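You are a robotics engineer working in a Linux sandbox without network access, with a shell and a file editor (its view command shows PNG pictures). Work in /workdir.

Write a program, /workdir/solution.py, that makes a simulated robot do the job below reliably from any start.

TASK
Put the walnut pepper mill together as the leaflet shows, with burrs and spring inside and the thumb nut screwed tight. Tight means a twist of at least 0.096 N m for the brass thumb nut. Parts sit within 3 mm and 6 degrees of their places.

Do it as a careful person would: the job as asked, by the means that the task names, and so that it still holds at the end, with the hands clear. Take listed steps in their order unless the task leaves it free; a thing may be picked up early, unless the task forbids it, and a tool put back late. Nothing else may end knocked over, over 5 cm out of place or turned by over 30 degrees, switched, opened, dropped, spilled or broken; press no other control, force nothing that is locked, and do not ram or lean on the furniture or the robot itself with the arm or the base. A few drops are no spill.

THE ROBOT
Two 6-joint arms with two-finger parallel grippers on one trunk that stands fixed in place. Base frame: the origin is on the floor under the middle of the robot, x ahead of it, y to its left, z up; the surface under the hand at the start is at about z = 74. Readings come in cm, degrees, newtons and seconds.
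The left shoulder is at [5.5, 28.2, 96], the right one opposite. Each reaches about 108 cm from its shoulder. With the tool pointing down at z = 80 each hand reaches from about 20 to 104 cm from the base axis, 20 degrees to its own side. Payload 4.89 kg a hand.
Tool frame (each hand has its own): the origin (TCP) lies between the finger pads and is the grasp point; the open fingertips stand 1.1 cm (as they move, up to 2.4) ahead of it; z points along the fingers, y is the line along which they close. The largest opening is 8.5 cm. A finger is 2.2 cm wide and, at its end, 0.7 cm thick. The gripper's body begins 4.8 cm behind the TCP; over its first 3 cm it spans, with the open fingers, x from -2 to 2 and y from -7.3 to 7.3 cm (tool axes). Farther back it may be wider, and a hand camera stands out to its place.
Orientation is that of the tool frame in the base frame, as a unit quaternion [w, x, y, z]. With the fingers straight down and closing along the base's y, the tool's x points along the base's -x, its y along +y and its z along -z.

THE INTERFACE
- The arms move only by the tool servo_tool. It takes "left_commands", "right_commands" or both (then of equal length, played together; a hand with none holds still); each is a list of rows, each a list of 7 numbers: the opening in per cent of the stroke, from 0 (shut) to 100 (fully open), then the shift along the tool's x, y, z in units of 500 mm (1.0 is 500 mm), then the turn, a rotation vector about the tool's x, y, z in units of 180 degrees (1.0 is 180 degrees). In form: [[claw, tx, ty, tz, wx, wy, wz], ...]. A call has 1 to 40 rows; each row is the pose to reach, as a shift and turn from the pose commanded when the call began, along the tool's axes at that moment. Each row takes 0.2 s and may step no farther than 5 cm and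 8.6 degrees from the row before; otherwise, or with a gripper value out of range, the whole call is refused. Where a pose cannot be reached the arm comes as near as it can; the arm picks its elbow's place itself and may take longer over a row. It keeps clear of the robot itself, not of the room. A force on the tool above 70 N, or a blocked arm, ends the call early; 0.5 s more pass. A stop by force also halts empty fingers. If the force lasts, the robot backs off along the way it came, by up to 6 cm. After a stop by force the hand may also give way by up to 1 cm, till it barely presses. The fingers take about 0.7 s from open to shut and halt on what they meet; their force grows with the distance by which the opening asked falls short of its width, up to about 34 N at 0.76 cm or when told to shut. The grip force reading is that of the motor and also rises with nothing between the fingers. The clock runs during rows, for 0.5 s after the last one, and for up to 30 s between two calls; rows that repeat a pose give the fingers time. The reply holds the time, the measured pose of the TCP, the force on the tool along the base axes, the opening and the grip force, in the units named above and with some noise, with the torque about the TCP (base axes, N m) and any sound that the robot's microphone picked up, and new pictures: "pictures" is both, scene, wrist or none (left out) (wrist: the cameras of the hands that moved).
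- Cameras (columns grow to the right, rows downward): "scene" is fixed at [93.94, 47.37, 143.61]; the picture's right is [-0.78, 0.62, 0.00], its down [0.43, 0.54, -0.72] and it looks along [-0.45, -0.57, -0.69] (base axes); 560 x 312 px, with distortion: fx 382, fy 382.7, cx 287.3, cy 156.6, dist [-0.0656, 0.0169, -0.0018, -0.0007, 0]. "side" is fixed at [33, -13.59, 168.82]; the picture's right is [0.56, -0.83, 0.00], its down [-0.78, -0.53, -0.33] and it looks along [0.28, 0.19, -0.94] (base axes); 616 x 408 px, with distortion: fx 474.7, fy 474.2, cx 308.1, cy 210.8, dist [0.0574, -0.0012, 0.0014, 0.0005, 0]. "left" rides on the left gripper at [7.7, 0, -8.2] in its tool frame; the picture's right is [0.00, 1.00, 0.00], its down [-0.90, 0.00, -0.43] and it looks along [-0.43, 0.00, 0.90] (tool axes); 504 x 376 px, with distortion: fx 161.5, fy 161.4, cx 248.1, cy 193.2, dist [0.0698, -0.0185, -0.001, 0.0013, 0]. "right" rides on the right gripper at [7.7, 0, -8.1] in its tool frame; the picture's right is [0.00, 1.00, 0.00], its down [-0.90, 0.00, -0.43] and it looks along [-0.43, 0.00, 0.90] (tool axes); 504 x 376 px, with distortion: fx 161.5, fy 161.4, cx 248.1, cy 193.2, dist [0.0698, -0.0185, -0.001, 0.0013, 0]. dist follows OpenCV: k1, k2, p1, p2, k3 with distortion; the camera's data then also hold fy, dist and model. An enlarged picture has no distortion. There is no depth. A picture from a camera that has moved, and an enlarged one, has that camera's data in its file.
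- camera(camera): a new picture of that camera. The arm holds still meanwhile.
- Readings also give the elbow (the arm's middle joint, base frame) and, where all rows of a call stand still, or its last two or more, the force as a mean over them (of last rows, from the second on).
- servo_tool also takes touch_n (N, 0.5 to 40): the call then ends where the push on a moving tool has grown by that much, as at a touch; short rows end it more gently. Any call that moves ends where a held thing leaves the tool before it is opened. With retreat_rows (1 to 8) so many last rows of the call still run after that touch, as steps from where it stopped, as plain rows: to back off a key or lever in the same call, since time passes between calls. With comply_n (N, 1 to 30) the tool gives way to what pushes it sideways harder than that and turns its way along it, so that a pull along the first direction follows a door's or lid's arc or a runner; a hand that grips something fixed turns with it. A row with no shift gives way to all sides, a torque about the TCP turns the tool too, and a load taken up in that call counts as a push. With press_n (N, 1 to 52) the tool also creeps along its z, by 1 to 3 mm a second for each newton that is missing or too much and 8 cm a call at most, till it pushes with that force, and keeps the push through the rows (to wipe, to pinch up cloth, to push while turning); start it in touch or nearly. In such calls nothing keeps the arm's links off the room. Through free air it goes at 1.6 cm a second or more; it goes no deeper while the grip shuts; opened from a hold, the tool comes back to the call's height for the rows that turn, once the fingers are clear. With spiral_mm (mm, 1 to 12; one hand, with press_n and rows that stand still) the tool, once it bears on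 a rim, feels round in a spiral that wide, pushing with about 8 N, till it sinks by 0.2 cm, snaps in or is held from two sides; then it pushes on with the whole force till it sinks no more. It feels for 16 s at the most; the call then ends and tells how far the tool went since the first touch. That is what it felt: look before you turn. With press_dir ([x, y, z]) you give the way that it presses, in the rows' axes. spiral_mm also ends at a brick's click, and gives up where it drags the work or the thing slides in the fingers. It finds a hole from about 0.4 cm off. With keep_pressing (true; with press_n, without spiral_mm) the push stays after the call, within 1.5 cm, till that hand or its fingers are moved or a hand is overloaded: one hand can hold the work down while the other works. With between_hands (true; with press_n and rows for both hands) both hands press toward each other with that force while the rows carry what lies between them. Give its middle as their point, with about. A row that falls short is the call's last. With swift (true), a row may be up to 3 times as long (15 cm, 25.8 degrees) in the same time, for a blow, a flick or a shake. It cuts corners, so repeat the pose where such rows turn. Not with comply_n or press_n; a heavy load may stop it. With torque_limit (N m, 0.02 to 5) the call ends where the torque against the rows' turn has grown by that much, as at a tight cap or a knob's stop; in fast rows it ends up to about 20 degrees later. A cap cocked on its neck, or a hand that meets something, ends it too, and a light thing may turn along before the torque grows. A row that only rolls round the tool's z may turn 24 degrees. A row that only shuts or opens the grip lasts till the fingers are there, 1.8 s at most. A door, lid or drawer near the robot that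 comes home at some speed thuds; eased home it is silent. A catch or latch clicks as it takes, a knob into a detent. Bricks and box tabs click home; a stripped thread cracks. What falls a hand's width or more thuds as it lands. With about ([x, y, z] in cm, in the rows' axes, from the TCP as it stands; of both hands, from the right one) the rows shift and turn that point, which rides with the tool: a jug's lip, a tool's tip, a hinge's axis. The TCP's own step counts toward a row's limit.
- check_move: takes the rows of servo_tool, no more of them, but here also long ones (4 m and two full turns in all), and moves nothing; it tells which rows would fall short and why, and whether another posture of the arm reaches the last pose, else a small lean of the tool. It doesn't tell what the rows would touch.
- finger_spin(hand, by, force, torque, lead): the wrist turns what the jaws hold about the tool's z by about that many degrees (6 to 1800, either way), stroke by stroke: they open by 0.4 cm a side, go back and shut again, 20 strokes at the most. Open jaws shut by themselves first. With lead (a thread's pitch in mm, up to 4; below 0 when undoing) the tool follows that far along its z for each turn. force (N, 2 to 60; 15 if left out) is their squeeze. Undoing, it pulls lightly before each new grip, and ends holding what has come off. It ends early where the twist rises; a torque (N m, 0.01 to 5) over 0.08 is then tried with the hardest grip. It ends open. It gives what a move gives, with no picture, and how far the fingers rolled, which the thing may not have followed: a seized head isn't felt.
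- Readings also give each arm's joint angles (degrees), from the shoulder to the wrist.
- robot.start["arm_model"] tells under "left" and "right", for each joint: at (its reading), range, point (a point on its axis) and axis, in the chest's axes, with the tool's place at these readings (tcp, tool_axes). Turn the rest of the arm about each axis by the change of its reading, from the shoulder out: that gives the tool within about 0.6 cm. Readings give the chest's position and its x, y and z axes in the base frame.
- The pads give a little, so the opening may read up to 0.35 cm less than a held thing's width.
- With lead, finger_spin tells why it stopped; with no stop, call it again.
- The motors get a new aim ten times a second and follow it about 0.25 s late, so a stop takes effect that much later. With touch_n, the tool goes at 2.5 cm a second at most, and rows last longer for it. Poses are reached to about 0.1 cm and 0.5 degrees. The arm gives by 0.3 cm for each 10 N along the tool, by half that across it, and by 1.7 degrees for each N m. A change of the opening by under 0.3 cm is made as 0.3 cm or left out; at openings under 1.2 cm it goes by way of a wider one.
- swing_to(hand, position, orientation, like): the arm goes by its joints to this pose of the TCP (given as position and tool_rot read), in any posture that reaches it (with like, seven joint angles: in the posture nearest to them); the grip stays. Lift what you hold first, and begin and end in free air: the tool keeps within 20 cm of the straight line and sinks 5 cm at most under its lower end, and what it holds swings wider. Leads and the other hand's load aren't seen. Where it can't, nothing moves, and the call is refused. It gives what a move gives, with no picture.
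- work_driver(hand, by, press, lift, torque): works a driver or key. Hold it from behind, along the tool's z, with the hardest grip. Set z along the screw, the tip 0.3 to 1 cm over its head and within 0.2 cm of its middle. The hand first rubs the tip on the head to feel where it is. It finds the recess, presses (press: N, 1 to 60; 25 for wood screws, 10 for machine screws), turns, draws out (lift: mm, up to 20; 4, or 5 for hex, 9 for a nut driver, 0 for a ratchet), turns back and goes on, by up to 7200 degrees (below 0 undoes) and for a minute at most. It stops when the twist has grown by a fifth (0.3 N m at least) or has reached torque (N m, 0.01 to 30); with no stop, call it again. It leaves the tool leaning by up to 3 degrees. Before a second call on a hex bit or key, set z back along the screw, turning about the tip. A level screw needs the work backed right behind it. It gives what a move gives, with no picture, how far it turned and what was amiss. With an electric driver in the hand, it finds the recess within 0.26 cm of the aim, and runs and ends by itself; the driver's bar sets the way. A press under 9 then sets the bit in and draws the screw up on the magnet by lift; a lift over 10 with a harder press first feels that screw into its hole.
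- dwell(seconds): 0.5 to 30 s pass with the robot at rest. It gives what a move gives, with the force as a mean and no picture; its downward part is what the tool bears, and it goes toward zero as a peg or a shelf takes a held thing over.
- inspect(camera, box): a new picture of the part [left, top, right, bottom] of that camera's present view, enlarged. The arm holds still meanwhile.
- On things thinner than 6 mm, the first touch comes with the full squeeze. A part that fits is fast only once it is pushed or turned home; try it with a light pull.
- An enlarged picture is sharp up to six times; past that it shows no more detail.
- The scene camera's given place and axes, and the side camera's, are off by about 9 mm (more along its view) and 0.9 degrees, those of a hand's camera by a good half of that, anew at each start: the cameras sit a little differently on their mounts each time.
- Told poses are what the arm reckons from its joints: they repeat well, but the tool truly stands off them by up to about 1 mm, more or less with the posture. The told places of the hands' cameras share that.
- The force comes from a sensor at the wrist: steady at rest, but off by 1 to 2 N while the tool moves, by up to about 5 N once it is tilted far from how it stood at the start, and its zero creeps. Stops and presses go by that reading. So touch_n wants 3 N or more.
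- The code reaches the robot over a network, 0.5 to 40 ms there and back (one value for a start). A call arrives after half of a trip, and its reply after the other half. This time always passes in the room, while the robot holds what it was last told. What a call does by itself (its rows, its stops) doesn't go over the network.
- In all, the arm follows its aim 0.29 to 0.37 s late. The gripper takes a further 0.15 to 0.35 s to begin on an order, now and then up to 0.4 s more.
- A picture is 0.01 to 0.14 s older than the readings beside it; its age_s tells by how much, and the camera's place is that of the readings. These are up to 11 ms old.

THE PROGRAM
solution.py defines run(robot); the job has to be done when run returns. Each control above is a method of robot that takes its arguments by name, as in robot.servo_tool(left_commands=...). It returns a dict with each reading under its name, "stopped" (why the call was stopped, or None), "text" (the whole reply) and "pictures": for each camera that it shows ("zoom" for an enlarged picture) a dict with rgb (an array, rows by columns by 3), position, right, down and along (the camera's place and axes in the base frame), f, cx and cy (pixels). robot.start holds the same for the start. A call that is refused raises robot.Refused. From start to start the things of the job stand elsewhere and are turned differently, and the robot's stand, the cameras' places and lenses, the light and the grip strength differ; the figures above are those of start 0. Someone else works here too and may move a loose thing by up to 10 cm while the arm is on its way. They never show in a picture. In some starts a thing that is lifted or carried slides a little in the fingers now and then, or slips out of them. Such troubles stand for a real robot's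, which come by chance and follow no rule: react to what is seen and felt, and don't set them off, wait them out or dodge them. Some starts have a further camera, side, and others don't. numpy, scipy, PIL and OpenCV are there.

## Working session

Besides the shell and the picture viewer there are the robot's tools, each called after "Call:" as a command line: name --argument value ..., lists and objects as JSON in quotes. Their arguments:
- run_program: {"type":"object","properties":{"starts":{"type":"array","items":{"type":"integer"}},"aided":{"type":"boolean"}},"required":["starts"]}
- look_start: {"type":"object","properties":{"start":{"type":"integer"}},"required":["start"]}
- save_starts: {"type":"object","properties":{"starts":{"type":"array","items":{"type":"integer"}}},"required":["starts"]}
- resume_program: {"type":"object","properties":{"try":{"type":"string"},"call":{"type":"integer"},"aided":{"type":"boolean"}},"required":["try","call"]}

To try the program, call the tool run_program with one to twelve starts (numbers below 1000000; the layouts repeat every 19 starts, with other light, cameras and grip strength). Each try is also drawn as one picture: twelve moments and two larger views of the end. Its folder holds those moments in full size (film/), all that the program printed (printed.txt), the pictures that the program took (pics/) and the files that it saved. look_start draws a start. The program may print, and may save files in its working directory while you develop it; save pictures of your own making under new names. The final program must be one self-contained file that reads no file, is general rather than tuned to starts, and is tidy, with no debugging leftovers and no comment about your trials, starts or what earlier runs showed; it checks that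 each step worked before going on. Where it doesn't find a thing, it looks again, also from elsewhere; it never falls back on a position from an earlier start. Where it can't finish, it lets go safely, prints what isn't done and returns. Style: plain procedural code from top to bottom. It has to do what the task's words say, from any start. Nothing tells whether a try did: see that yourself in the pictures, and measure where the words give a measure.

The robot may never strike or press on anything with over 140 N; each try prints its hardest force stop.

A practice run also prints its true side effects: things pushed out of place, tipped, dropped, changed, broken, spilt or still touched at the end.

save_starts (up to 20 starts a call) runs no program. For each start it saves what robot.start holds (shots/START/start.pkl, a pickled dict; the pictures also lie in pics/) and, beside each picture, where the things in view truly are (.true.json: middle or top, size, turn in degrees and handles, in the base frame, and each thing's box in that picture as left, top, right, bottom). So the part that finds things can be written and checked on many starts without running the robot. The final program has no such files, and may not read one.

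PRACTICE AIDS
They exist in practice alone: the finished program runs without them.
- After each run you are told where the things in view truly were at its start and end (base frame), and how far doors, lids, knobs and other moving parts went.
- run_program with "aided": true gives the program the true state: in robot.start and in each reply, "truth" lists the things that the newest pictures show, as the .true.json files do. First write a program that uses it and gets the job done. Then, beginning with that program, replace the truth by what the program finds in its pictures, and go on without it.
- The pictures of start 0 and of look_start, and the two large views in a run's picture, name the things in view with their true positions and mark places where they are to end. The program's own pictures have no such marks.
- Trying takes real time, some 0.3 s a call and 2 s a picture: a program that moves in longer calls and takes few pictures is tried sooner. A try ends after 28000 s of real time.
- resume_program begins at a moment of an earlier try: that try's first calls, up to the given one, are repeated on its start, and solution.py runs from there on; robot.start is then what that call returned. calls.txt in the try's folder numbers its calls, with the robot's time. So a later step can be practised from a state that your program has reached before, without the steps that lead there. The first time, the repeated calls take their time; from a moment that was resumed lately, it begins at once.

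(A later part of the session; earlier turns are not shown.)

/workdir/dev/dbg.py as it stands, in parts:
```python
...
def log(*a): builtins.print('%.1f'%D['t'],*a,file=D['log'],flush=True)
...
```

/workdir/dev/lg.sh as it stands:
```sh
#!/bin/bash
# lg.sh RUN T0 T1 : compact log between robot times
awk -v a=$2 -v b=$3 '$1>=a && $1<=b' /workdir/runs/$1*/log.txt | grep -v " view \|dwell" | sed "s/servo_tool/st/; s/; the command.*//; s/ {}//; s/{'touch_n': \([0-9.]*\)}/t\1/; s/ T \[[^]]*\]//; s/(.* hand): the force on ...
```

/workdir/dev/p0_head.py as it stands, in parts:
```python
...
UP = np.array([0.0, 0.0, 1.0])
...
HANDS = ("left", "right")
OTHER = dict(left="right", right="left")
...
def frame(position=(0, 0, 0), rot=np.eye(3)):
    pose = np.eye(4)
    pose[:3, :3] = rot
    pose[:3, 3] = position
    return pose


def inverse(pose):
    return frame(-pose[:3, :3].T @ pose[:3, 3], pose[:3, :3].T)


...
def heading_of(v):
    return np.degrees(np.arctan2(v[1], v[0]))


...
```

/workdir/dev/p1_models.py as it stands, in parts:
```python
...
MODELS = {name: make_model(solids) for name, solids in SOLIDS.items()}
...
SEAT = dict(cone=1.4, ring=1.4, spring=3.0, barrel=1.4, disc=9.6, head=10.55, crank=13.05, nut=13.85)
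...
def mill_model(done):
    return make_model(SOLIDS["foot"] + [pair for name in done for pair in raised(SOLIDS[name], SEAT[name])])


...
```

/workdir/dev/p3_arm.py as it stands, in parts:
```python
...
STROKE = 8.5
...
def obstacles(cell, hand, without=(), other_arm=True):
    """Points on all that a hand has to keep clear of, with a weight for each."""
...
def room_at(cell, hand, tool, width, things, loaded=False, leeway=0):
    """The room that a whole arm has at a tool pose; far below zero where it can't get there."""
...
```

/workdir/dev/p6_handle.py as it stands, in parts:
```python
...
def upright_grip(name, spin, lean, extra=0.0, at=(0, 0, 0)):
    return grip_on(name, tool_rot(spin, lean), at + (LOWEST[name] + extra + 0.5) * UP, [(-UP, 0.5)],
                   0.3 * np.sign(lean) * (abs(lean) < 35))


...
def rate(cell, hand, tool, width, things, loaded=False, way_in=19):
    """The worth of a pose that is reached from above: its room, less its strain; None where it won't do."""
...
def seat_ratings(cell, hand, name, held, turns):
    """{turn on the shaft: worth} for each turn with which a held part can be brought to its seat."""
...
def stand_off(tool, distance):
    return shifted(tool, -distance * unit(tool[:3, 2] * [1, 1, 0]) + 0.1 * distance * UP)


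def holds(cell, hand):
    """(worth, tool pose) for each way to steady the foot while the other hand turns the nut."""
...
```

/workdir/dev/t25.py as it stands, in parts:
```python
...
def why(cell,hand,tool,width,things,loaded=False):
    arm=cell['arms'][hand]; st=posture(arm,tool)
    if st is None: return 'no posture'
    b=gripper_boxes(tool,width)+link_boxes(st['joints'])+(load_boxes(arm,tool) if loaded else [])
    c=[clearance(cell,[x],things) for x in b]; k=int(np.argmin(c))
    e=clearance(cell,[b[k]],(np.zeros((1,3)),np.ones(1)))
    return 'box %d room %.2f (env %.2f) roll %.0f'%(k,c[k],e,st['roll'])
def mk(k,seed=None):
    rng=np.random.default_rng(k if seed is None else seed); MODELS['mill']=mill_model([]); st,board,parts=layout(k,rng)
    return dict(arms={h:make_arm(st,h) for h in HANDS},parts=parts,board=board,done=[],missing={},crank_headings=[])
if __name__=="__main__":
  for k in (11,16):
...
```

```bash
cd /workdir/dev; ./lg.sh 028_start70 740 890 260 | tail -22; grep -h finger_spin ../runs/028_start70/log.txt | cut -c1-700; ./lg.sh 028_start68 1130 1870 200 | grep -v "fit\|checkpoint\|stands_well" | tail -n +45 | head -120
```

```text
799.9 #331 st right 18 t10 [75.26 15.79 78.11] F [0.1, 0.1, 0.7] w 8.52 j7 -123.4  
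804.1 #332 st right 18 t6 [82.48 12.42 77.28] F [-1.2, -0.2, 0.1] w 8.52 j7 -129.5  
805.7 #333 st right 3 [82.48 12.43 77.28] F [-1.3, -0.4, 0.2] w 6.24 j7 -129.5  
808.0 #334 st right 3 [82.48 12.43 77.3 ] F [-1.0, -0.7, 0.6] w 5.55 j7 -129.4  
812.3 #335 st left 17 [ 77.35  14.31 101.87] F [-0.5, -0.5, -0.7] w 1.95 j7 116.9  
816.0 #336 st left 9 t10 [77.33 14.33 94.73] F [-0.8, -0.5, -0.3] w 1.95 j7 116.8  
817.5 #338 st left 4 [87.79 17.34 94.75] F [-0.4, -0.2, -0.9] w 1.95 j7 113.4  
817.5    fit ['mill'] [113, 114] 0.48 [83.28 12.18 75.24] z [ 0. -0.  1.] yaw -75.0
817.5    fit ['nut'] [115] 0.55 [-0.16  0.06  2.83] z [ 0.04 -0.07 -1.  ] yaw -179.2
817.5    fit ['nut'] [115] 0.61 [-0.02  0.02  2.61] z [ 0.04 -0.03 -1.  ] yaw -178.4
819.9 #341 st left 2 [83.16 12.11 94.86] F [0.0, -0.6, -0.8] w 1.95 j7 117.1  
821.1 #342 st left 3 [83.19 12.08 93.24] F [-0.5, -0.9, -0.3] w 1.95 j7 117.1  
824.1 #343 st left 14 t4 [83.15 12.06 92.21] F [0.0, -0.5, -0.5] w 1.95 j7 117.1 stopped in row 13 TOUCH
824.1 == lower ['left', 13.95, 0.1] -> 14.175826275075195
824.1 == thread ['left'] -> True
832.4 #344 finger_spin left 0 {'hand': 'left', 'by': 150, 'force': 20, 'torque': 0.1824, 'lead': np.float64(0.8)} [83.13 12.08 92.18] F [-0.7, -1.0, 0.0] w 2.91 j7 -32.7  fingers rolled: 150.0 | strokes: 2
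833.6 #345 st left 3 [83.13 12.08 92.18] F [-0.6, -0.7, 0.1] w 2.91 j7 -32.7  
835.4 #346 st left 6 [83.16 12.13 92.42] F [-1.2, -0.1, -0.9] w 2.91 j7 -0.1  
836.5 #347 st left 2 [83.25 12.22 91.79] F [-0.4, -0.9, -0.2] w 2.91 j7 -0.1  
836.5 == spin_nut ['left'] -> False
887.0 #348 finger_spin left 0 {'hand': 'left', 'by': 600, 'force': 20, 'torque': 0.1824, 'lead': np.float64(0.8)} [83.71 12.34 92.41] F [-0.2, -1.3, -0.1] w 2.01 j7 -156.0 the arm has no room for the strokes fingers rolled: 326.0 | strokes: 6 | stopped: the ar
888.7 #349 st left 3 [83.7  12.33 92.42] F [-1.0, -0.2, -0.3] w 3.0 j7 -156.0  
832.4 #344 finger_spin left 0 {'hand': 'left', 'by': 150, 'force': 20, 'torque': 0.1824, 'lead': np.float64(0.8)} [83.13 12.08 92.18] F [-0.7, -1.0, 0.0] T [0.13, -0.06, 0.01] w 2.91 j7 -32.7  fingers rolled: 150.0 | strokes: 2
887.0 #348 finger_spin left 0 {'hand': 'left', 'by': 600, 'force': 20, 'torque': 0.1824, 'lead': np.float64(0.8)} [83.71 12.34 92.41] F [-0.2, -1.3, -0.1] T [-0.03, -0.14, 0.03] w 2.01 j7 -156.0 the arm has no room for the strokes fingers rolled: 326.0 | strokes: 6 | stopped: the arm has no room for the strokes
946.5 #353 finger_spin left 0 {'hand': 'left', 'by': 600, 'force': 20, 'torque': 0.1824, 'lead': np.float64(0.8)} [83.26 12.03 92.47] F [1.1, -1.6, -0.4] T [0.05, -0.15, 0.01] w 2.88 j7 -123.5  fingers rolled: 600.0 | strokes: 6
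1020.1 #357 finger_spin left 0 {'hand': 'left', 'by': 600, 'force': 20, 'torque': 0.1824, 'lead': np.float64(0.8)} [81.71 12.49 93.77] F [-0.1, -0.3, -0.1] T [0.04, 0.02, 0.01] w 0.0 j7 85.5 the grip shut on nothing fingers rolled: 451.0 | strokes: 5 | stopped: the grip shut on nothing
1301.6 #530 st left 7 t6 [67.13 -3.25 78.38] F [-0.9, 0.3, 0.3] w 3.59 j7 4.6  
1303.2 #531 st left 3 [67.13 -3.25 78.39] F [-0.7, -0.2, 0.6] w 1.99 j7 4.6  
1304.9 #532 st left 5 [67.12 -3.24 80.88] F [1.2, -0.2, -0.9] w 1.99 j7 4.6  
1308.1 #534 st left 10 [66.98 -3.11 95.86] F [-0.2, -0.4, -0.5] w 1.99 j7 4.5  
1312.0 #535 st left 16 [ 45.96  45.99 105.18] F [0.0, -0.4, 0.0] w 1.99 j7 -25.4  
1317.5 #536 st right 20 [84.11  9.58 94.39] F [-0.1, -1.3, -0.5] w 8.46 j7 110.7  
1325.6 #537 st right 18 t10 [84.01  9.58 78.2 ] F [0.8, -1.5, 0.2] w 8.46 j7 110.8  
1329.8 #538 st right 18 t6 [84.04 17.63 77.38] F [0.2, -1.0, -0.3] w 8.46 j7 118.0  
1331.5 #539 st right 3 [84.04 17.62 77.37] F [0.5, -1.3, -0.1] w 6.2 j7 118.0  
1333.1 #540 st right 3 [84.05 17.61 77.4 ] F [-0.1, -1.5, -0.2] w 5.62 j7 118.0  
1337.2 #541 st left 12 [79.82 24.22 95.71] F [-0.5, -0.2, 0.3] w 1.99 j7 74.3  
1339.0 #542 st left 2 t10 [79.75 24.11 95.58] F [0.1, -0.3, 0.0] w 1.99 j7 74.4  
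1340.5 #544 st left 4 [90.03 20.77 95.74] F [0.0, 0.1, -1.1] w 1.99 j7 76.3  
1342.8 #547 st left 2 [84.13 18.84 95.7 ] F [1.0, -0.3, -0.1] w 1.99 j7 77.1  
1344.1 #548 st left 3 [84.14 18.84 94.04] F [-1.2, 0.0, 0.7] w 1.99 j7 77.1  
1345.3 #549 st left 3 [84.04 18.86 94.08] F [0.3, -0.2, -0.7] w 1.99 j7 77.1  
1348.7 #550 st left 14 t4 [84.08 18.87 92.85] F [1.7, 0.4, -0.4] w 1.99 j7 77.1 stopped in row 14 TOUCH
1348.7 == lower ['left', 13.95, 0.1] -> 14.43676382137663
1348.7 == thread ['left'] -> True
1356.9 #551 finger_spin left 0 {'hand': 'left', 'by': 150, 'force': 20, 'torque': 0.1824, 'lead': np.float64(0.8)} [84.07 18.63 92.91] F [0.5, 0.1, 0.0] w 2.96 j7 -72.9  fingers rolled: 150.0 | stroke
1358.1 #552 st left 3 [84.07 18.63 92.91] F [0.6, 0.0, 0.0] w 2.96 j7 -72.9  
1360.9 #553 st left 11 [84.08 18.6  93.11] F [0.5, 0.3, -0.3] w 2.96 j7 0.1  
1361.9 #554 st left 2 [83.99 18.47 91.92] F [-0.5, 2.4, 4.5] w 3.0 j7 1.2  
1361.9 == spin_nut ['left'] -> False
1423.4 #555 finger_spin left 0 {'hand': 'left', 'by': 600, 'force': 20, 'torque': 0.1824, 'lead': np.float64(0.8)} [83.95 18.63 91.92] F [-0.7, 3.1, 0.5] w 2.89 j7 -149.0  fingers rolled: 571.0 | stro
1424.6 #556 st left 3 [83.95 18.63 91.92] F [-0.7, 3.0, 0.5] w 2.89 j7 -149.0  
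1428.8 #557 st left 18 [83.95 18.67 92.2 ] F [-2.2, 3.6, 0.7] w 2.85 j7 -15.4  
1429.8 #558 st left 2 [83.93 18.65 92.2 ] F [-1.2, 2.6, 1.9] w 2.85 j7 0.2  
1430.8 #559 st left 2 [83.95 18.53 92.  ] F [-0.5, 2.1, 4.2] w 2.89 j7 0.4  
1430.8 == spin_nut ['left'] -> False
1492.2 #560 finger_spin left 0 {'hand': 'left', 'by': 600, 'force': 20, 'torque': 0.1824, 'lead': np.float64(0.8)} [84.03 18.58 91.9 ] F [-0.5, 3.3, -0.2] w 3.0 j7 -149.9  fingers rolled: 571.0 | stro
1493.5 #561 st left 3 [84.04 18.58 91.9 ] F [-0.6, 3.1, -0.4] w 3.0 j7 -149.9  
1497.7 #562 st left 18 [83.59 18.51 92.23] F [-14.9, 2.4, 4.7] w 3.08 j7 -16.2  
1498.7 #563 st left 2 [83.4  18.33 92.29] F [-22.9, 0.9, 4.7] w 3.04 j7 -0.6  
1499.7 #564 st left 2 [83.28 18.31 92.26] F [-21.0, 1.2, 12.1] w 3.08 j7 -0.8  
1499.7 == spin_nut ['left'] -> False
1514.0 #565 finger_spin left 0 {'hand': 'left', 'by': 600, 'force': 20, 'torque': 0.1824, 'lead': np.float64(0.8)} [82.73 18.49 92.23] F [-1.2, 0.8, -0.5] w 1.29 j7 -17.7 it turns too hard, or the str
1515.7 #566 st left 3 [82.73 18.53 92.24] F [-0.3, 2.7, 0.3] w 3.0 j7 -17.7  
1517.1 #567 st left 4 [82.71 18.58 92.47] F [-4.3, 2.4, 0.9] w 2.96 j7 -0.2  
1518.1 #568 st left 2 [83.96 18.56 91.83] F [-1.6, 3.9, 3.5] w 3.0 j7 -0.3  
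1518.1 == spin_nut ['left'] -> False
1584.1 #569 finger_spin left 0 {'hand': 'left', 'by': 600, 'force': 20, 'torque': 0.1824, 'lead': np.float64(0.8)} [84.12 18.64 91.96] F [-0.3, 4.6, -0.2] w 5.03 j7 -150.3  fingers rolled: 511.0 | str
1585.7 #570 st left 3 [84.06 18.43 92.19] F [-0.3, -0.3, 3.8] w 3.16 j7 -150.2  
1589.9 #571 st left 18 [83.67 18.44 92.27] F [-16.2, 1.7, 4.7] w 3.12 j7 -16.4  
1590.9 #572 st left 2 [83.46 18.36 92.36] F [-23.3, 1.2, 5.6] w 3.12 j7 -0.8  
1591.9 #573 st left 2 [83.34 18.22 92.3 ] F [-22.4, 3.1, 12.7] w 3.12 j7 -0.7  
1591.9 == spin_nut ['left'] -> False
1606.8 #574 finger_spin left 0 {'hand': 'left', 'by': 600, 'force': 20, 'torque': 0.1824, 'lead': np.float64(0.8)} [82.51 18.42 92.19] F [-2.0, 0.5, -0.2] w 1.29 j7 -16.8 it turns too hard, or the str
1608.6 #575 st left 3 [82.51 18.41 92.19] F [-0.5, -0.3, 0.0] w 3.0 j7 -16.8  
1610.0 #576 st left 4 [82.4  18.35 92.46] F [-6.1, -1.5, 0.1] w 3.0 j7 -0.4  
1611.0 #577 st left 2 [83.32 18.3  92.35] F [-25.9, -2.7, 14.5] w 3.08 j7 -1.3  
1611.0 == spin_nut ['left'] -> False
1613.5 #578 finger_spin left 0 {'hand': 'left', 'by': 600, 'force': 20, 'torque': 0.1824, 'lead': np.float64(0.8)} [82.68 18.4  92.24] F [-0.9, 0.3, 0.4] w 0.0 j7 -1.9 the grip shut on nothing fingers
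1613.5 PRINT the nut has slipped out of the fingers
1614.8 #579 st left 3 [82.66 18.41 94.39] F [0.5, 0.3, -1.3] w 3.0 j7 -1.9  
1618.3 #580 st left 14 [ 46.01  46.08 105.07] F [0.1, 0.0, 0.0] w 3.0 j7 -25.7  
1620.2 #581 st right 3 [84.12 17.57 77.36] F [-0.2, -1.0, 0.4] w 8.5 j7 118.1  
1622.8 #582 st right 10 [84.15  9.55 78.17] F [0.1, -1.4, 0.3] w 8.5 j7 110.9  
1625.8 #583 st right 12 [84.26  9.55 94.19] F [-0.1, -1.4, 0.2] w 8.5 j7 110.8  
1627.8 #584 st right 3 [84.26  9.55 94.18] F [0.3, -1.9, 0.2] w 1.48 j7 110.8  
1629.0 #585 st right 3 [76.51 14.57 94.28] F [0.3, -1.5, 0.1] w 1.48 j7 117.9  
1629.0 == find_on_shaft ['right', 'nut'] -> 0.25985639609919
1632.1 #587 st right 3 [84.13  9.64 94.21] F [0.0, -1.4, 0.0] w 8.46 j7 110.7  
1639.3 #588 st right 17 t10 [84.01  9.68 78.2 ] F [0.0, -1.5, 0.2] w 8.46 j7 110.7  
1643.5 #589 st right 18 t6 [83.95 17.67 77.46] F [-0.1, -1.8, 0.2] w 8.46 j7 118.0  
1645.1 #590 st right 3 [83.95 17.67 77.46] F [0.0, -1.8, 0.1] w 6.2 j7 118.0  
1647.3 #591 st right 3 [83.97 17.65 77.49] F [-0.1, -1.9, 2.4] w 5.54 j7 118.0  
1652.0 #592 st left 14 [84.02 18.33 94.44] F [-0.3, -0.3, -0.5] w 3.59 j7 -32.5  
1654.0 #593 st left 1 [83.96 18.24 95.33] F [-0.7, -0.4, -0.8] w 3.59 j7 -32.4  
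1655.0 #594 st left 2 [83.95 18.22 94.34] F [-0.3, 0.0, -0.3] w 3.59 j7 -32.4  
1656.3 #595 st left 7 t6 [83.95 18.17 93.94] F [-0.4, 0.4, 1.0] w 3.59 j7 -32.4 stopped in row 4 TOUCH (hand on the other arm)
1656.3 PRINT the fingers met something on their way to the nut
1657.3 #596 st left 2 [83.97 18.27 94.39] F [0.3, 0.3, -0.9] w 3.59 j7 -32.5  
1660.7 #597 st left 14 [ 45.96  45.99 105.14] F [-0.1, -0.5, -1.2] w 3.59 j7 -25.2  
1662.3 #598 st right 3 [83.96 17.62 77.48] F [-0.1, -1.9, -0.3] w 8.5 j7 118.0  
1664.9 #599 st right 10 [84.02  9.65 78.23] F [0.9, -1.7, -0.3] w 8.5 j7 110.7  
1668.0 #600 st right 12 [84.22  9.59 94.27] F [0.3, -1.8, -0.1] w 8.5 j7 110.6  
1669.3 #601 st right 1 [84.22  9.59 94.26] F [0.3, -1.6, -0.2] w 8.5 j7 110.6  
1676.5 #602 st right 17 t10 [84.07  9.63 78.24] F [0.9, -1.7, 0.3] w 8.5 j7 110.7  
1680.7 #603 st right 18 t6 [83.96 17.58 77.43] F [0.4, -1.8, 0.1] w 8.5 j7 117.9  
1682.5 #604 st right 3 [83.96 17.58 77.43] F [0.5, -1.7, 0.2] w 6.24 j7 117.9  
1684.9 #605 st right 3 [83.96 17.58 77.44] F [0.6, -1.6, 0.2] w 5.54 j7 118.0  
1689.6 #606 st left 14 [84.09 18.41 94.44] F [0.1, 0.9, -0.7] w 3.59 j7 -32.0  
1691.5 #607 st left 1 [84.05 18.32 95.37] F [-0.7, -0.1, -0.5] w 3.59 j7 -31.9  
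1692.6 #608 st left 2 [84.02 18.3  94.33] F [-0.4, -0.6, 0.4] w 3.59 j7 -31.9  
1694.4 #609 st left 7 t6 [84.08 18.44 92.82] F [0.6, 2.5, -0.6] w 3.55 j7 -32.0 stopped in row 6 TOUCH (hand on the other arm)
1694.4 PRINT the fingers met something on their way to the nut
1695.6 #610 st left 3 [84.09 18.37 94.34] F [0.4, 0.6, -0.7] w 3.59 j7 -31.9  
1699.0 #611 st left 14 [ 46.05  46.1  104.98] F [0.0, -0.7, -0.8] w 3.59 j7 -25.7  
1700.8 #612 st right 3 [84.   17.56 77.42] F [0.3, -1.8, -0.1] w 8.5 j7 118.0  
1703.4 #613 st right 10 [84.04  9.56 78.12] F [0.7, -1.1, 0.0] w 8.5 j7 110.6  
1706.5 #614 st right 12 [84.19  9.35 94.08] F [0.6, -1.6, -0.2] w 8.5 j7 110.4  
1707.7 #615 st right 1 [84.2   9.34 94.08] F [0.8, -1.4, -0.5] w 8.5 j7 110.4  
1714.9 #616 st right 17 t10 [84.09  9.55 78.12] F [0.5, -1.4, 0.0] w 8.5 j7 110.6  
1719.1 #617 st right 18 t6 [84.02 17.59 77.43] F [0.9, -2.0, -0.2] w 8.5 j7 118.0  
1720.9 #618 st right 3 [84.02 17.59 77.44] F [0.5, -2.0, -0.1] w 6.24 j7 118.0  
1722.5 #619 st right 3 [84.02 17.59 77.44] F [0.6, -2.0, -0.1] w 5.54 j7 118.0  
1727.1 #620 st left 14 [83.99 18.33 94.45] F [0.0, 0.7, -0.3] w 3.59 j7 -32.4  
1729.0 #621 st left 1 [83.91 18.14 95.33] F [-0.7, 0.4, -1.1] w 3.59 j7 -32.2  
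1730.1 #622 st left 2 [83.94 18.11 94.33] F [-0.5, 0.4, -0.1] w 3.59 j7 -32.2  
1731.7 #623 st left 7 t6 [84.01 18.31 93.02] F [-0.7, 0.6, -0.1] w 3.59 j7 -32.4 stopped in row 6 TOUCH (hand on the other arm)
1731.7 PRINT the fingers met something on their way to the nut
1732.7 #624 st left 2 [84.02 18.19 94.42] F [0.1, 0.2, -0.6] w 3.59 j7 -32.3  
1736.1 #625 st left 14 [ 46.03  46.04 105.1 ] F [-0.4, -0.9, -0.2] w 3.59 j7 -26.0  
1737.9 #626 st right 3 [84.02 17.55 77.43] F [0.9, -1.7, -0.3] w 8.5 j7 118.1  
1740.6 #627 st right 10 [84.06  9.54 78.06] F [0.7, -1.6, -0.2] w 8.5 j7 110.6  
1743.6 #628 st right 12 [84.19  9.18 94.03] F [0.7, -1.0, -0.4] w 8.5 j7 110.2  
1744.7 #629 st right 1 [84.19  9.18 94.01] F [1.0, -1.2, 0.2] w 8.5 j7 110.2  
1751.9 #630 st right 17 t10 [84.11  9.49 78.06] F [1.0, -2.0, 0.5] w 8.5 j7 110.6  
1756.2 #631 st right 18 t6 [83.98 17.57 77.42] F [1.0, -1.9, 0.1] w 8.5 j7 118.1  
1757.8 #632 st right 3 [83.98 17.57 77.42] F [1.0, -1.4, -0.3] w 6.24 j7 118.1  
1759.4 #633 st right 3 [83.98 17.56 77.42] F [0.9, -2.1, -0.1] w 5.54 j7 118.1  
1763.0 #634 st left 14 [84.06 18.12 94.42] F [-0.4, 0.4, 0.3] w 3.59 j7 -32.4  
1764.0 #635 st left 1 [83.97 18.06 95.38] F [-0.2, 0.2, -1.1] w 3.59 j7 -32.3  
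1765.0 #636 st left 2 [84.02 18.15 94.38] F [-0.5, 0.2, 0.6] w 3.59 j7 -32.3  
1767.0 #637 st left 7 t6 [84.05 18.23 92.1 ] F [-1.9, 2.8, 3.3] w 3.63 j7 -32.5  
1768.7 #638 st left 3 [84.06 18.16 91.97] F [0.7, 2.2, 1.8] w 1.95 j7 -32.4  
1785.3 #639 finger_spin left 0 {'hand': 'left', 'by': 150, 'force': 20, 'torque': 0.1824, 'lead': np.float64(0.8)} [83.92 18.36 92.01] F [-0.8, -0.1, -0.4] w 2.89 j7 -62.6  fingers rolled: 150.0 | str
1786.6 #640 st left 3 [83.92 18.36 92.01] F [-0.7, -0.1, -0.4] w 2.89 j7 -62.6  
1789.0 #641 st left 9 [83.88 18.46 92.2 ] F [-2.0, 1.9, 0.7] w 2.85 j7 0.0  
```

```bash
cd /workdir/dev; cat > t50.py <<'EOF'
exec(open('dv.py').read())
import re,builtins
P=builtins.print
for run in sorted(glob.glob('/workdir/runs/02[2-9]_start*')+glob.glob('/workdir/runs/03[0-9]_start*')):
    if not os.path.exists(run+'/log.txt'): continue
    lines=open(run+'/log.txt').read().split('\n')
    sp=[k for k,l in enumerate(lines) if 'finger_spin' in l]
    if not sp: continue
    hand=lines[sp[0]].split()[3]; other=OTHER[hand]
    pos=lambda l: np.array([float(x) for x in re.search(r'\} \[([^\]]*)\]',l).group(1).split()])
    o=[l for l in lines[:sp[0]] if 'servo_tool '+other in l]
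    a,b=pos(o[-1]),pos(o[-4]); m=pos(lines[sp[0]])
    rolled=[(re.search(r'rolled: ([\d.]+)',lines[k]).group(1)[:-2],re.search(r'strokes: (\d+)',lines[k]).group(1)) for k in sp if 'rolled' in lines[k]]
    drift=max(np.hypot(*(pos(lines[k])-m)[:2]) for k in sp)
    P(run[-11:],hand[0],'mill',np.round(m[:2]),'hold heading %4.0f back %.2f z %.2f'%(heading_of(a-b),np.hypot(*(a-m)[:2]),a[2]),'drift %.1f'%drift,' '.join('%s/%s'%r for r in rolled[:7]),sum('other arm' in l for l in lines) or '')
EOF
python t50.py
```

```text
024_start12 r mill [57. -9.] hold heading -111 back 0.70 z 77.32 drift 0.1 150/3 1050/7 949/8 
024_start39 r mill [71. 16.] hold heading  -84 back 0.88 z 77.27 drift 0.1 150/3 1050/7 952/8 
024_start41 r mill [ 62. -19.] hold heading -118 back 0.82 z 77.47 drift 0.0 150/2 1050/7 970/8 
024_start42 l mill [61.  1.] hold heading  112 back 0.99 z 77.22 drift 0.1 150/2 1050/7 948/8 Traceback (most recent call last):
  File "/workdir/dev/t50.py", line 13, in <module>
    rolled=[(re.search(r'rolled: ([\d.]+)',lines[k]).group(1)[:-2],re.search(r'strokes: (\d+)',lines[k]).group(1)) for k in sp if 'rolled' in lines[k]]
             ^^^^^^^^^^^^^^^^^^^^^^^^^^^^^^^^^^^^^^^^^^^^^
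AttributeError: 'NoneType' object has no attribute 'group'
```

```bash
cd /workdir/dev; sed -i "s/if 'rolled' in lines\[k\]\]/if 'rolled' in lines[k] and 'strokes: ' in lines[k]]/" t50.py; python t50.py
```

```text
024_start12 r mill [57. -9.] hold heading -111 back 0.70 z 77.32 drift 0.1 150/3 1050/7 949/8 
024_start39 r mill [71. 16.] hold heading  -84 back 0.88 z 77.27 drift 0.1 150/3 1050/7 952/8 
024_start41 r mill [ 62. -19.] hold heading -118 back 0.82 z 77.47 drift 0.0 150/2 1050/7 970/8 
024_start42 l mill [61.  1.] hold heading  112 back 0.99 z 77.22 drift 0.1 150/2 1050/7 948/8 Traceback (most recent call last):
  File "/workdir/dev/t50.py", line 13, in <module>
    rolled=[(re.search(r'rolled: ([\d.]+)',lines[k]).group(1)[:-2],re.search(r'strokes: (\d+)',lines[k]).group(1)) for k in sp if 'rolled' in lines[k] and 'strokes: ' in lines[k]]
             ^^^^^^^^^^^^^^^^^^^^^^^^^^^^^^^^^^^^^^^^^^^^^
AttributeError: 'NoneType' object has no attribute 'group'
```

```bash
cd /workdir/dev; python - <<'EOF'
s=open('t50.py').read()
s=s.replace("if 'rolled' in lines[k] and 'strokes: ' in lines[k]]","if re.search(r'rolled: [\\d.]+ . strokes: \\d',lines[k])]")
open('t50.py','w').write(s)
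EOF
python t50.py
```

```text
024_start12 r mill [57. -9.] hold heading -111 back 0.70 z 77.32 drift 0.1 150/3 1050/7 949/8 
024_start39 r mill [71. 16.] hold heading  -84 back 0.88 z 77.27 drift 0.1 150/3 1050/7 952/8 
024_start41 r mill [ 62. -19.] hold heading -118 back 0.82 z 77.47 drift 0.0 150/2 1050/7 970/8 
024_start42 l mill [61.  1.] hold heading  112 back 0.99 z 77.22 drift 0.1 150/2 1050/7 948/8 
024_start44 l mill [62. 19.] hold heading  116 back 0.80 z 77.15 drift 0.2 150/2 1050/7 949/8 171/4 171/4 171/4 
025_start18 l mill [69.  8.] hold heading   88 back 0.78 z 77.34 drift 0.1 150/2 600/5 600/5 600/5 225/4 
025_start45 r mill [76.  5.] hold heading  -74 back 0.95 z 77.34 drift 0.2 150/2 600/5 600/5 600/5 202/4 
025_start46 l mill [58. -2.] hold heading  125 back 0.96 z 77.29 drift 0.1 150/3 600/5 600/5 600/5 199/4 
025_start47 r mill [ 66. -15.] hold heading -108 back 0.75 z 77.25 drift 0.1 150/2 600/5 600/5 600/5 197/4 
025_start49 r mill [69. -9.] hold heading -108 back 0.70 z 77.25 drift 0.1 150/2 600/5 600/5 600/5 195/4 
025_start51 l mill [83. 12.] hold heading   95 back 0.73 z 77.24 drift 0.1 150/2 600/5 600/5 600/5 199/5 
025_start52 r mill [67.  3.] hold heading -104 back 0.55 z 77.30 drift 0.1 150/2 600/5 600/5 600/5 225/4 
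025_start53 r mill [ 63. -13.] hold heading  -89 back 0.80 z 77.27 drift 0.1 150/2 600/5 600/5 600/5 197/4 
025_start55 l mill [62. -4.] hold heading  101 back 0.66 z 77.34 drift 0.1 150/3 600/5 600/5 600/5 208/4 
027_start58 r mill [71. 16.] hold heading  -86 back 0.81 z 77.39 drift 0.1 150/3 600/5 600/5 600/5 203/4 
027_start59 l mill [67. 18.] hold heading  111 back 0.80 z 77.27 drift 0.3 150/2 600/5 600/5 600/5 227/4 
027_start60 r mill [ 62. -19.] hold heading -118 back 0.77 z 77.26 drift 0.1 150/2 600/5 600/5 600/5 203/5 
027_start61 l mill [61.  1.] hold heading  110 back 0.81 z 77.29 drift 0.0 150/2 600/5 600/5 600/5 227/4 
027_start63 l mill [62. 19.] hold heading  119 back 0.73 z 77.13 drift 0.2 150/2 600/5 600/5 600/5 226/4 
027_start64 r mill [76.  5.] hold heading  -76 back 0.77 z 77.22 drift 0.0 150/2 600/5 600/5 600/5 204/4 
027_start65 l mill [57. -2.] hold heading  124 back 1.14 z 77.39 drift 0.2 150/3 600/5 600/5 600/5 197/4 
027_start66 r mill [ 66. -15.] hold heading -104 back 0.65 z 77.34 drift 0.3 150/2 600/5 600/5 600/5 202/5 
027_start81 l mill [74. 13.] hold heading   98 back 0.79 z 77.61 drift 0.1 150/3 600/5 600/5 600/5 198/5 
28_start100 l mill [74. 13.] hold heading   95 back 0.78 z 77.41 drift 0.2 150/2 600/5 600/5 600/5 230/4 
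028_start62 r mill [62.  0.] hold heading  -95 back 0.67 z 77.33 drift 0.1 150/2 600/5 600/5 600/5 198/4 
028_start67 r mill [58.  4.] hold heading  -90 back 0.93 z 77.24 drift 0.1 150/2 600/5 600/5 600/5 206/4 
028_start68 l mill [84. 19.] hold heading   90 back 1.02 z 77.40 drift 1.6 150/2 571/8 571/8 9/2 511/7 9/2 0/0 3
028_start69 r mill [58. -8.] hold heading -105 back 0.67 z 77.38 drift 0.2 150/2 600/5 600/5 600/5 229/4 
028_start70 l mill [83. 12.] hold heading  -25 back 0.74 z 77.30 drift 1.5 150/2 326/6 600/6 451/5 
028_start71 r mill [67.  3.] hold heading  -90 back 0.78 z 77.39 drift 0.1 150/2 600/5 600/5 600/5 203/4 
028_start72 r mill [ 63. -13.] hold heading -100 back 0.79 z 77.24 drift 0.1 150/3 600/5 600/5 600/5 255/4 
028_start73 r mill [67. -2.] hold heading -100 back 0.79 z 77.32 drift 0.1 150/2 600/5 600/5 600/5 202/4 
028_start74 l mill [62. -4.] hold heading   90 back 0.74 z 77.40 drift 0.2 150/2 600/5 600/5 600/5 200/4 
028_start75 l mill [69.  8.] hold heading  -20 back 0.70 z 77.43 drift 0.7 150/2 511/6 511/6 185/5 186/5 186/5 365/6 
028_start76 r mill [62. -2.] hold heading   10 back 0.76 z 77.45 drift 0.3 150/2 600/7 600/7 600/7 223/5 
```

```bash
cd /workdir/dev; cat > t51.py <<'EOF'
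exec(open('t25.py').read().replace('__name__=="__main__"',"False"))
P=builtins.print
for k in (5,11,13,1,7,0,3):
    cell=mk(k); mill=cell['parts']['mill']
    cell['parts']={n:mill@frame(SEAT[n]*UP) for n in ('barrel','head')}; cell['parts']['mill']=mill
    P('layout',k,mill[:3,3],'board',cell['board'][:2,3])
    for hand in HANDS:
        things=obstacles(cell,hand,other_arm=False); arm=cell['arms'][hand]
        for lean in (60,57.5,55,50):
            out=[]
            for h in range(50,140,10):
                tool=frame(mill[:3,3])@inverse(upright_grip('mill',-h*arm['side'],lean))
                r=[room_at(cell,hand,stand_off(tool,d),STROKE,things) for d in (0,3)]; w=rate(cell,hand,stand_off(tool,8),STROKE,things)
                out.append('%5.2f%s'%(min(r),' ' if w is not None else '*'))
            P('  ',hand[0],lean,' '.join(out))
    tool=frame(mill[:3,3])@inverse(upright_grip('mill',90,60)); P(why(cell,'right',tool,STROKE,obstacles(cell,'right',other_arm=False)),tool[:3,3]-mill[:3,3])
EOF
python t51.py
```

```text
layout 5 [73.9 13.2 75.2] board [65.8 -3.7]
   l 60  0.22   0.60   1.01   1.01   1.01   0.51* -0.82* -3.24* -6.23*
   l 57.5  0.70   0.84   0.84   0.84   0.84   0.61* -0.57* -2.60* -5.53*
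   l 55  0.67   0.65   0.61   0.61   0.62   0.61* -0.31* -1.95* -4.82*
   l 50  0.45   0.41   0.38   0.38   0.39   0.38   0.00* -1.14* -3.36*
   r 60 -9.00* -1.23* -0.97* -0.53   0.19   0.51* -0.82* -3.24* -9.00*
   r 57.5 -0.94* -0.77* -0.49  -0.05   0.65   0.61* -0.57* -2.60* -9.00*
   r 55 -0.49  -0.31  -0.02   0.43   0.62   0.61* -0.31* -1.95* -9.00*
   r 50  0.38   0.42   0.39   0.38   0.39   0.38   0.00* -1.14* -9.00*
box 17 room 0.19 (env 0.19) roll -120 [ 0.    -0.86   2.115]
layout 11 [84.1 18.8 75.2] board [75.8  3. ]
   l 60  0.02   0.51   1.01   1.01   1.01   0.31* -1.02* -9.00* -9.00*
   l 57.5  0.52   0.84   0.85   0.84   0.84   0.41* -0.77* -9.00* -9.00*
   l 55  0.62   0.66   0.67   0.66   0.65   0.51* -0.51* -9.00* -9.00*
   l 50  0.39   0.42   0.45   0.45   0.41   0.38* -0.20* -9.00* -9.00*
   r 60 -9.00* -1.49* -1.20* -0.72   0.06  -9.00* -9.00* -9.00* -9.00*
   r 57.5 -1.19* -1.00* -0.70  -0.21   0.56  -9.00* -9.00* -9.00* -9.00*
   r 55 -0.72* -0.52* -0.21   0.29   0.65  -9.00* -9.00* -9.00* -9.00*
   r 50  0.20   0.39   0.38   0.38   0.41  -9.00* -9.00* -9.00* -9.00*
box 17 room 0.06 (env 0.06) roll -123 [ 0.    -0.86   2.115]
layout 13 [83.2 11.7 75.2] board [75.8 -2. ]
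   l 60 -0.09   0.28   0.93   1.01   1.01   1.01  -0.12* -9.00* -9.00*
   l 57.5  0.39   0.78   0.84   0.84   0.84   0.84   0.13* -9.00* -9.00*
   l 55  0.61   0.63   0.66   0.66   0.66   0.63   0.39* -9.00* -9.00*
   l 50  0.38   0.40   0.43   0.45   0.43   0.39   0.38* -0.44* -9.00*
   r 60 -1.49* -1.29* -3.53* -0.40   0.48   1.01  -9.00* -9.00* -9.00*
   r 57.5 -1.02* -0.80* -0.66   0.10   0.84   0.84  -9.00* -9.00* -9.00*
   r 55 -0.56  -0.33   0.03   0.58   0.66   0.66  -9.00* -9.00* -9.00*
   r 50  0.35   0.38   0.38   0.39   0.43   0.45  -9.00* -9.00* -9.00*
box 17 room 0.48 (env 0.48) roll -115 [ 0.    -0.86   2.115]
layout 1 [70.8 15.9 75.2] board [60.9  4.5]
   l 60  0.15   0.70   1.01   0.67  -0.24* -1.29* -2.62* -4.50* -7.49*
   l 57.5  0.66   0.84   0.84   0.76  -0.14  -1.19* -2.37* -3.86* -6.79*
   l 55  0.61   0.61   0.61   0.64  -0.04  -1.09* -2.11* -3.52* -6.08*
   l 50  0.38   0.38   0.38   0.40   0.15  -0.88* -1.80* -2.94* -4.62*
   r 60 -9.00* -5.28* -2.94  -3.17  -0.24* -1.29* -2.62* -4.50* -9.00*
   r 57.5 -9.00* -2.95  -0.62  -0.56  -0.14  -1.19* -2.37* -3.86* -9.00*
   r 55 -9.00  -0.64  -0.14   0.56  -0.04  -1.09* -2.11* -3.52* -6.08*
   r 50  0.32   0.39   0.43   0.45   0.15  -0.88* -1.80* -2.94* -4.62*
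box 9 room -0.24 (env -0.24) roll -124 [ 0.    -0.86   2.115]
layout 7 [76.2  4.6 75.2] board [ 65.8 -12. ]
   l 60 -0.24   0.07   0.60   0.17  -0.74* -1.79* -3.12* -4.85* -9.00*
   l 57.5  0.22   0.55   0.84   0.26  -0.64* -1.69* -2.87* -4.30* -7.14*
   l 55  0.63   0.66   0.66   0.36  -0.54* -1.59* -2.61* -4.02* -6.43*
   l 50  0.40   0.43   0.45   0.43  -0.35* -1.38* -2.30* -3.44* -4.97*
   r 60 -1.11* -0.89* -0.53   0.09  -0.74* -1.79* -3.12* -4.85* -9.00*
   r 57.5 -0.65  -0.42  -0.04   0.26  -0.64* -1.69* -2.87* -4.30* -9.00*
   r 55 -0.21   0.04   0.42   0.36  -0.54* -1.59* -2.61* -4.02* -9.00*
   r 50  0.38   0.38   0.38   0.38  -0.35* -1.38* -2.30* -3.44* -9.00*
box 9 room -0.74 (env -0.74) roll -108 [ 0.    -0.86   2.115]
layout 0 [61.8 -2.1 75.2] board [65.8 -7. ]
   l 60 -0.05   0.13   0.44   0.98   1.01   1.01   1.01   1.01   1.01 
   l 57.5  0.37   0.56   0.84   0.84   0.84   0.84   0.84   0.84   0.83 
   l 55  0.62   0.61   0.61   0.65   0.66   0.67   0.66   0.62   0.61 
   l 50  0.38   0.38   0.38   0.40   0.45   0.45   0.42   0.39   0.38 
   r 60  0.15   0.39   0.77   1.01   1.01   1.01   1.01   1.01   1.01 
   r 57.5  0.60   0.83   0.84   0.83   0.84   0.84   0.84   0.83   0.84 
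   r 55  0.61   0.62   0.66   0.66   0.66   0.65   0.61   0.61   0.62 
   r 50  0.38   0.39   0.42   0.45   0.45   0.40   0.38   0.38   0.38 
box 12 room 1.01 (env 1.01) roll -99 [ 0.    -0.86   2.115]
layout 3 [ 61.7 -18.6  75.2] board [ 65.8 -12. ]
   l 60 -9.00* -4.20* -3.59  -1.36   0.18   0.97   1.01   1.01   1.01 
   l 57.5 -9.00* -1.28  -1.13   0.17   0.65   0.85   0.84   0.84   0.84 
   l 55 -9.00*  0.15   0.33   0.61   0.61   0.61   0.63   0.66   0.66 
   l 50 -9.00*  0.39   0.38   0.38   0.38   0.38   0.40   0.43   0.45 
   r 60  0.72   1.01   1.01   1.01   1.01   1.01   1.01   1.01   1.01 
   r 57.5  0.84   0.84   0.84   0.85   0.84   0.84   0.83   0.84   0.84 
   r 55  0.66   0.66   0.63   0.61   0.61   0.61   0.61   0.63   0.66 
   r 50  0.45   0.43   0.40   0.38   0.38   0.38   0.38   0.39   0.43 
box 12 room 1.01 (env 1.01) roll -66 [ 0.    -0.86   2.115]
```

```bash
cd /workdir/dev; cat > t52.py <<'EOF'
exec(open('t25.py').read().replace('__name__=="__main__"',"False"))
P=builtins.print
cell,T=L('/workdir/runs/028_start70/ck_nut_371.pkl'); MODELS['mill']=mill_model(cell['done'])
P(cell['parts']['mill'][:3,3],cell['parts']['nut'][:3,3],cell['parts']['nut'][:3,2],[h for h in HANDS if any(holds(cell,OTHER[h]))])
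P(seat_ratings(cell,'left','nut',upright_grip('nut',0,0),range(0,360,45)))
pts,w=obstacles(cell,'left',['nut'],False)
for s in range(0,360,45):
    tool=cell['parts']['nut']@inverse(upright_grip('nut',s,0)); P(s,tool[:3,3],why(cell,'left',tool,2.9,(pts,w)),why(cell,'left',tool,3.6,(pts,w)))
cell,T=L('/workdir/runs/028_start68/ck_nut_586.pkl') if os.path.exists('/workdir/runs/028_start68/ck_nut_586.pkl') else (None,None)
import glob
for f in sorted(glob.glob('/workdir/runs/028_start68/v*.pkl'))[-9:]:
    z=L(f); P(f[-8:],z['hand'],z['tool'][:3,3],[ (n,z['truth'][n]['yaw'],z['truth'][n]['centre']) for n in ('foot','crank','nut')])
EOF
python t52.py; ./lg.sh 028_start62 0 1483 200 | grep "PRINT\|stands_well.*False\|shift"
```

```text
[83.285 12.159 75.206] [83.31  12.076 89.14 ] [-0.009  0.004  1.   ] ['left']
{0: np.float64(1.0260597371173845), 45: np.float64(0.8948190748960543), 90: np.float64(0.9294912722979325), 135: np.float64(1.0387040328578934), 180: np.float64(1.070699620999831), 225: np.float64(1.074896582887734), 270: np.float64(1.0747920356489415), 315: np.float64(1.0679616673741446)}
0 [83.286 12.088 91.804] box 5 room 0.74 (env 3.00) roll 117 box 5 room 1.06 (env 3.00) roll 117
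45 [83.286 12.088 91.804] box 0 room 0.71 (env 3.00) roll 162 box 5 room 1.00 (env 3.00) roll 162
90 [83.286 12.088 91.804] box 0 room 0.68 (env 3.00) roll -153 box 5 room 0.95 (env 3.00) roll -153
135 [83.286 12.088 91.804] box 0 room 0.69 (env 3.00) roll -108 box 0 room 1.00 (env 3.00) roll -108
180 [83.286 12.088 91.804] box 0 room 0.74 (env 3.00) roll -63 box 0 room 1.06 (env 3.00) roll -63
225 [83.286 12.088 91.804] box 5 room 0.71 (env 3.00) roll -18 box 0 room 1.00 (env 3.00) roll -18
270 [83.286 12.088 91.804] box 5 room 0.68 (env 3.00) roll 27 box 0 room 0.95 (env 3.00) roll 27
315 [83.286 12.088 91.804] box 5 room 0.69 (env 3.00) roll 72 box 5 room 1.00 (env 3.00) roll 72
v168.pkl left [67.056 -3.129 94.879] [('foot', -70.0, [84.1, 18.5, 82.6]), ('crank', 111.0, [83.3, 20.8, 89.3]), ('nut', 73.0, [66.9, -3.1, 76.1])]
v169.pkl left [67.217 -3.252 81.877] [('foot', -70.0, [84.1, 18.5, 82.6]), ('crank', 111.0, [83.3, 20.8, 89.3]), ('nut', 73.0, [66.9, -3.1, 76.1])]
v170.pkl left [67.163 -3.276 80.858] [('foot', -70.0, [84.1, 18.5, 82.6]), ('crank', 111.0, [83.3, 20.8, 89.3]), ('nut', 73.0, [66.8, -3.2, 78.6])]
v171.pkl left [79.702 24.11  95.557] [('foot', -69.0, [84.0, 18.5, 82.6]), ('crank', 111.0, [83.2, 20.8, 89.3]), ('nut', 167.0, [79.7, 23.7, 93.4])]
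v172.pkl left [89.958 20.782 95.727] [('foot', -70.0, [84.0, 18.5, 82.6]), ('crank', 111.0, [83.2, 20.8, 89.3]), ('nut', 167.0, [89.9, 20.3, 93.5])]
v173.pkl left [89.949 20.81  95.686] [('foot', -70.0, [84.0, 18.5, 82.6]), ('crank', 111.0, [83.2, 20.8, 89.3]), ('nut', 167.0, [89.9, 20.4, 93.5])]
v174.pkl right [76.589 14.493 94.253] [('foot', -78.0, [84.1, 18.4, 82.6]), ('crank', 108.0, [83.4, 20.7, 89.3]), ('nut', 116.0, [84.1, 18.4, 90.2])]
v175.pkl left [78.322 25.059 95.761] [('foot', -78.0, [84.0, 18.4, 82.6]), ('crank', 110.0, [83.2, 20.7, 89.3]), ('nut', 6.0, [84.0, 18.4, 90.1])]
v176.pkl left [89.123 22.708 95.854] [('foot', -78.0, [84.0, 18.4, 82.6]), ('crank', 110.0, [83.2, 20.7, 89.3]), ('nut', 6.0, [84.0, 18.4, 90.1])]
148.7 PRINT the cone is on
206.6 PRINT the ring is on
254.4 == shift ['spring'] -> None
261.4 PRINT the spring is not where it was seen
385.4 PRINT the spring is on
414.4 PRINT the barrel has slipped out of the fingers
540.9 PRINT the barrel is on
600.7 PRINT the disc is on
653.5 PRINT the head is on
696.2 PRINT the crank is not where it should be
845.5 PRINT the crank is on
903.7 PRINT the nut has slipped out of the fingers
1041.4 == shift ['nut'] -> None
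1087.8 == shift ['nut'] -> None
1451.7 PRINT the nut stands a twist of 0.18 N m
1477.0 PRINT the nut is on
1483.0 PRINT the mill is put together
```

```bash
cd /workdir/dev; ./lg.sh 028_start62 205 300 250 | grep -v " st " | cut -c1-600;  ./lg.sh 028_start62 680 700 200; ./lg.sh 028_start62 900 1090 200 | grep -v " st " | cut -c1-400
```

```text
206.6    fit [] [33, 34] 0.61 [73.63 13.1  75.03] z [0.   0.01 1.  ] yaw -131.8
206.6    fit [] [33, 34] 0.61 [73.63 13.1  75.03] z [0.   0.01 1.  ] yaw -131.6
206.6    fit ['mill'] [33, 34] 0.56 [73.66 13.19 74.98] z [ 0.01 -0.01  1.  ] yaw -130.2
206.6 == find_on_shaft ['left', 'ring'] -> -0.09806330621770476
206.6 PRINT the ring is on
206.6 checkpoint spring 88
206.6 == stands_well [] -> True
213.4    rest mill [35] 0.57 [73.78 13.16 75.1 ] z [ 0. -0.  1.] yaw -131.7
222.2    rest mill [35, 36] 0.52 [73.77 13.15 75.08] z [ 0.   -0.01  1.  ] yaw 48.4
233.1    fit ['mill'] [37] 0.56 [-1.34 -0.01  2.49] z [ 0.71  0.   -0.7 ] yaw -38.9
233.1    fit ['mill'] [37] 0.56 [-1.35 -0.01  2.49] z [ 0.71  0.   -0.7 ] yaw -33.7
254.4 == shift ['spring'] -> None
254.4 checkpoint spring 106
254.4 == stands_well [] -> True
261.4    rest spring [38] 0.30 [79.8  14.62 75.84] z [ 0.02 -1.   -0.02] yaw 1.1
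261.4 PRINT the spring is not where it was seen
266.5    fit [] [39, 40] 0.20 [62.31 -0.12 74.92] z [-0.   -0.02  1.  ] yaw -110.2
266.5    fit [] [39, 40] 0.16 [62.58  0.35 75.24] z [-0.02  0.01  1.  ] yaw -110.4
266.5    fit ['mill'] [39, 40] 0.55 [62.6   0.3  75.04] z [ 0.01 -0.01  1.  ] yaw -109.6
266.5 == find_on_shaft ['left', 'spring'] -> None
269.1 guesses mill 55 [62.5  0.3 82.6] t0; mill 54 [62.5  0.3 82.6] t0; spring 3 [72.8 -4.8 76.4] t0; spring 2 [62.9 -0.4 75.8] t91; spring 1 [64.1 -3.7 75.8] t90; spring 3 [72.8 -4.8 76.4] t0; barrel 28 [65.5 22.8 79.6] t0; barrel 28 [65.5 22.8 79.6
686.8 #285 st left 15 t10 [52.05  8.3  81.39] F [-0.6, -0.7, -1.3] w 3.41 j7 20.3  
686.8    rest crank [102, 103] 0.64 [52.43  8.21 75.64] z [-0.34 -0.02  0.94] yaw -162.3
690.6 #287 st left 3 [51.86  8.1  80.93] F [-0.6, -0.3, -1.1] w 3.41 j7 23.7  
692.5 #288 st left 6 t6 [51.83  8.09 78.34] F [0.0, -1.0, -1.0] w 3.41 j7 23.7  
694.3 #289 st left 3 [51.84  8.09 78.37] F [0.1, -0.8, -0.5] w 0.0 j7 23.7  
696.2 #290 st left 3 [51.84  8.09 78.39] F [0.0, -1.0, -0.4] w 3.41 j7 23.7  
696.2 PRINT the crank is not where it should be
699.2 #291 st left 12 [51.82  8.13 94.49] F [0.1, -0.3, -1.5] w 3.41 j7 23.7  
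903.7 PRINT the nut has slipped out of the fingers
917.9    fit [] [129, 130] 0.25 [62.07  0.33 75.  ] z [0.03 0.01 1.  ] yaw -15.9
917.9    fit [] [129, 130] 0.23 [62.73  0.67 75.16] z [-0.01 -0.04  1.  ] yaw -15.7
917.9    fit ['mill'] [129, 130] 0.46 [62.46  0.44 75.09] z [ 0. -0.  1.] yaw -15.8
917.9 == find_on_shaft ['left', 'nut'] -> None
921.4 guesses mill 35 [63.8  0.1 82.8] t0; mill 36 [63.8  0.1 82.8] t0; mill 36 [63.8  0.1 82.8] t0; mill 36 [63.8  0.1 82.8] t0; mill 26 [61.7  1.7 82.8] t0;
957.4 guesses mill 13 [61.8 -0.9 82.8] t0; mill 13 [62.2 -1.1 82.8] t0; mill 13 [62.2 -1.1 82.8] t0; mill 13 [62.8 -1.1 82.8] t0; mill 13 [62.8 -1.1 82.8] t0; nut 9 [ 63.  -19.5  76.2] t0;
957.4 checkpoint nut 384
957.4 == stands_well [] -> True
989.5    rest nut [143] 0.66 [ 62.85 -19.53  77.14] z [ 0.22  0.13 -0.97] yaw -72.3
989.5 checkpoint nut 386
989.5 == stands_well [] -> True
999.2    rest nut [144] 0.79 [ 62.89 -19.53  77.14] z [ 0.21  0.14 -0.97] yaw -125.2
1009.6    rest nut [144, 145] 0.80 [ 62.89 -19.52  77.14] z [ 0.22  0.14 -0.97] yaw -89.9
1017.2    fit ['nut'] [146] 0.79 [ 0.65 -0.    1.28] z [-0.7  -0.    0.71] yaw -58.1
1017.2    fit ['nut'] [146] 0.79 [ 0.65 -0.    1.27] z [-0.69 -0.01  0.72] yaw -62.7
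1041.4 == shift ['nut'] -> None
1041.4 checkpoint nut 404
1041.4 == stands_well [] -> True
1047.1    rest nut [147] 0.67 [ 62.4  -14.72  76.13] z [0.15 0.99 0.05] yaw -8.5
1055.2    rest nut [147, 148] 0.69 [ 62.4  -14.72  76.05] z [ 0.16  0.99 -0.01] yaw -9.0
1063.1    fit ['nut'] [149] 0.67 [0.93 0.01 2.45] z [-0.91  0.01 -0.42] yaw -94.3
1063.1    fit ['nut'] [149] 0.66 [0.93 0.01 2.45] z [-0.91  0.01 -0.42] yaw -92.9
1087.8 == shift ['nut'] -> None
1087.8 checkpoint nut 421
1087.8 == stands_well [] -> True
```

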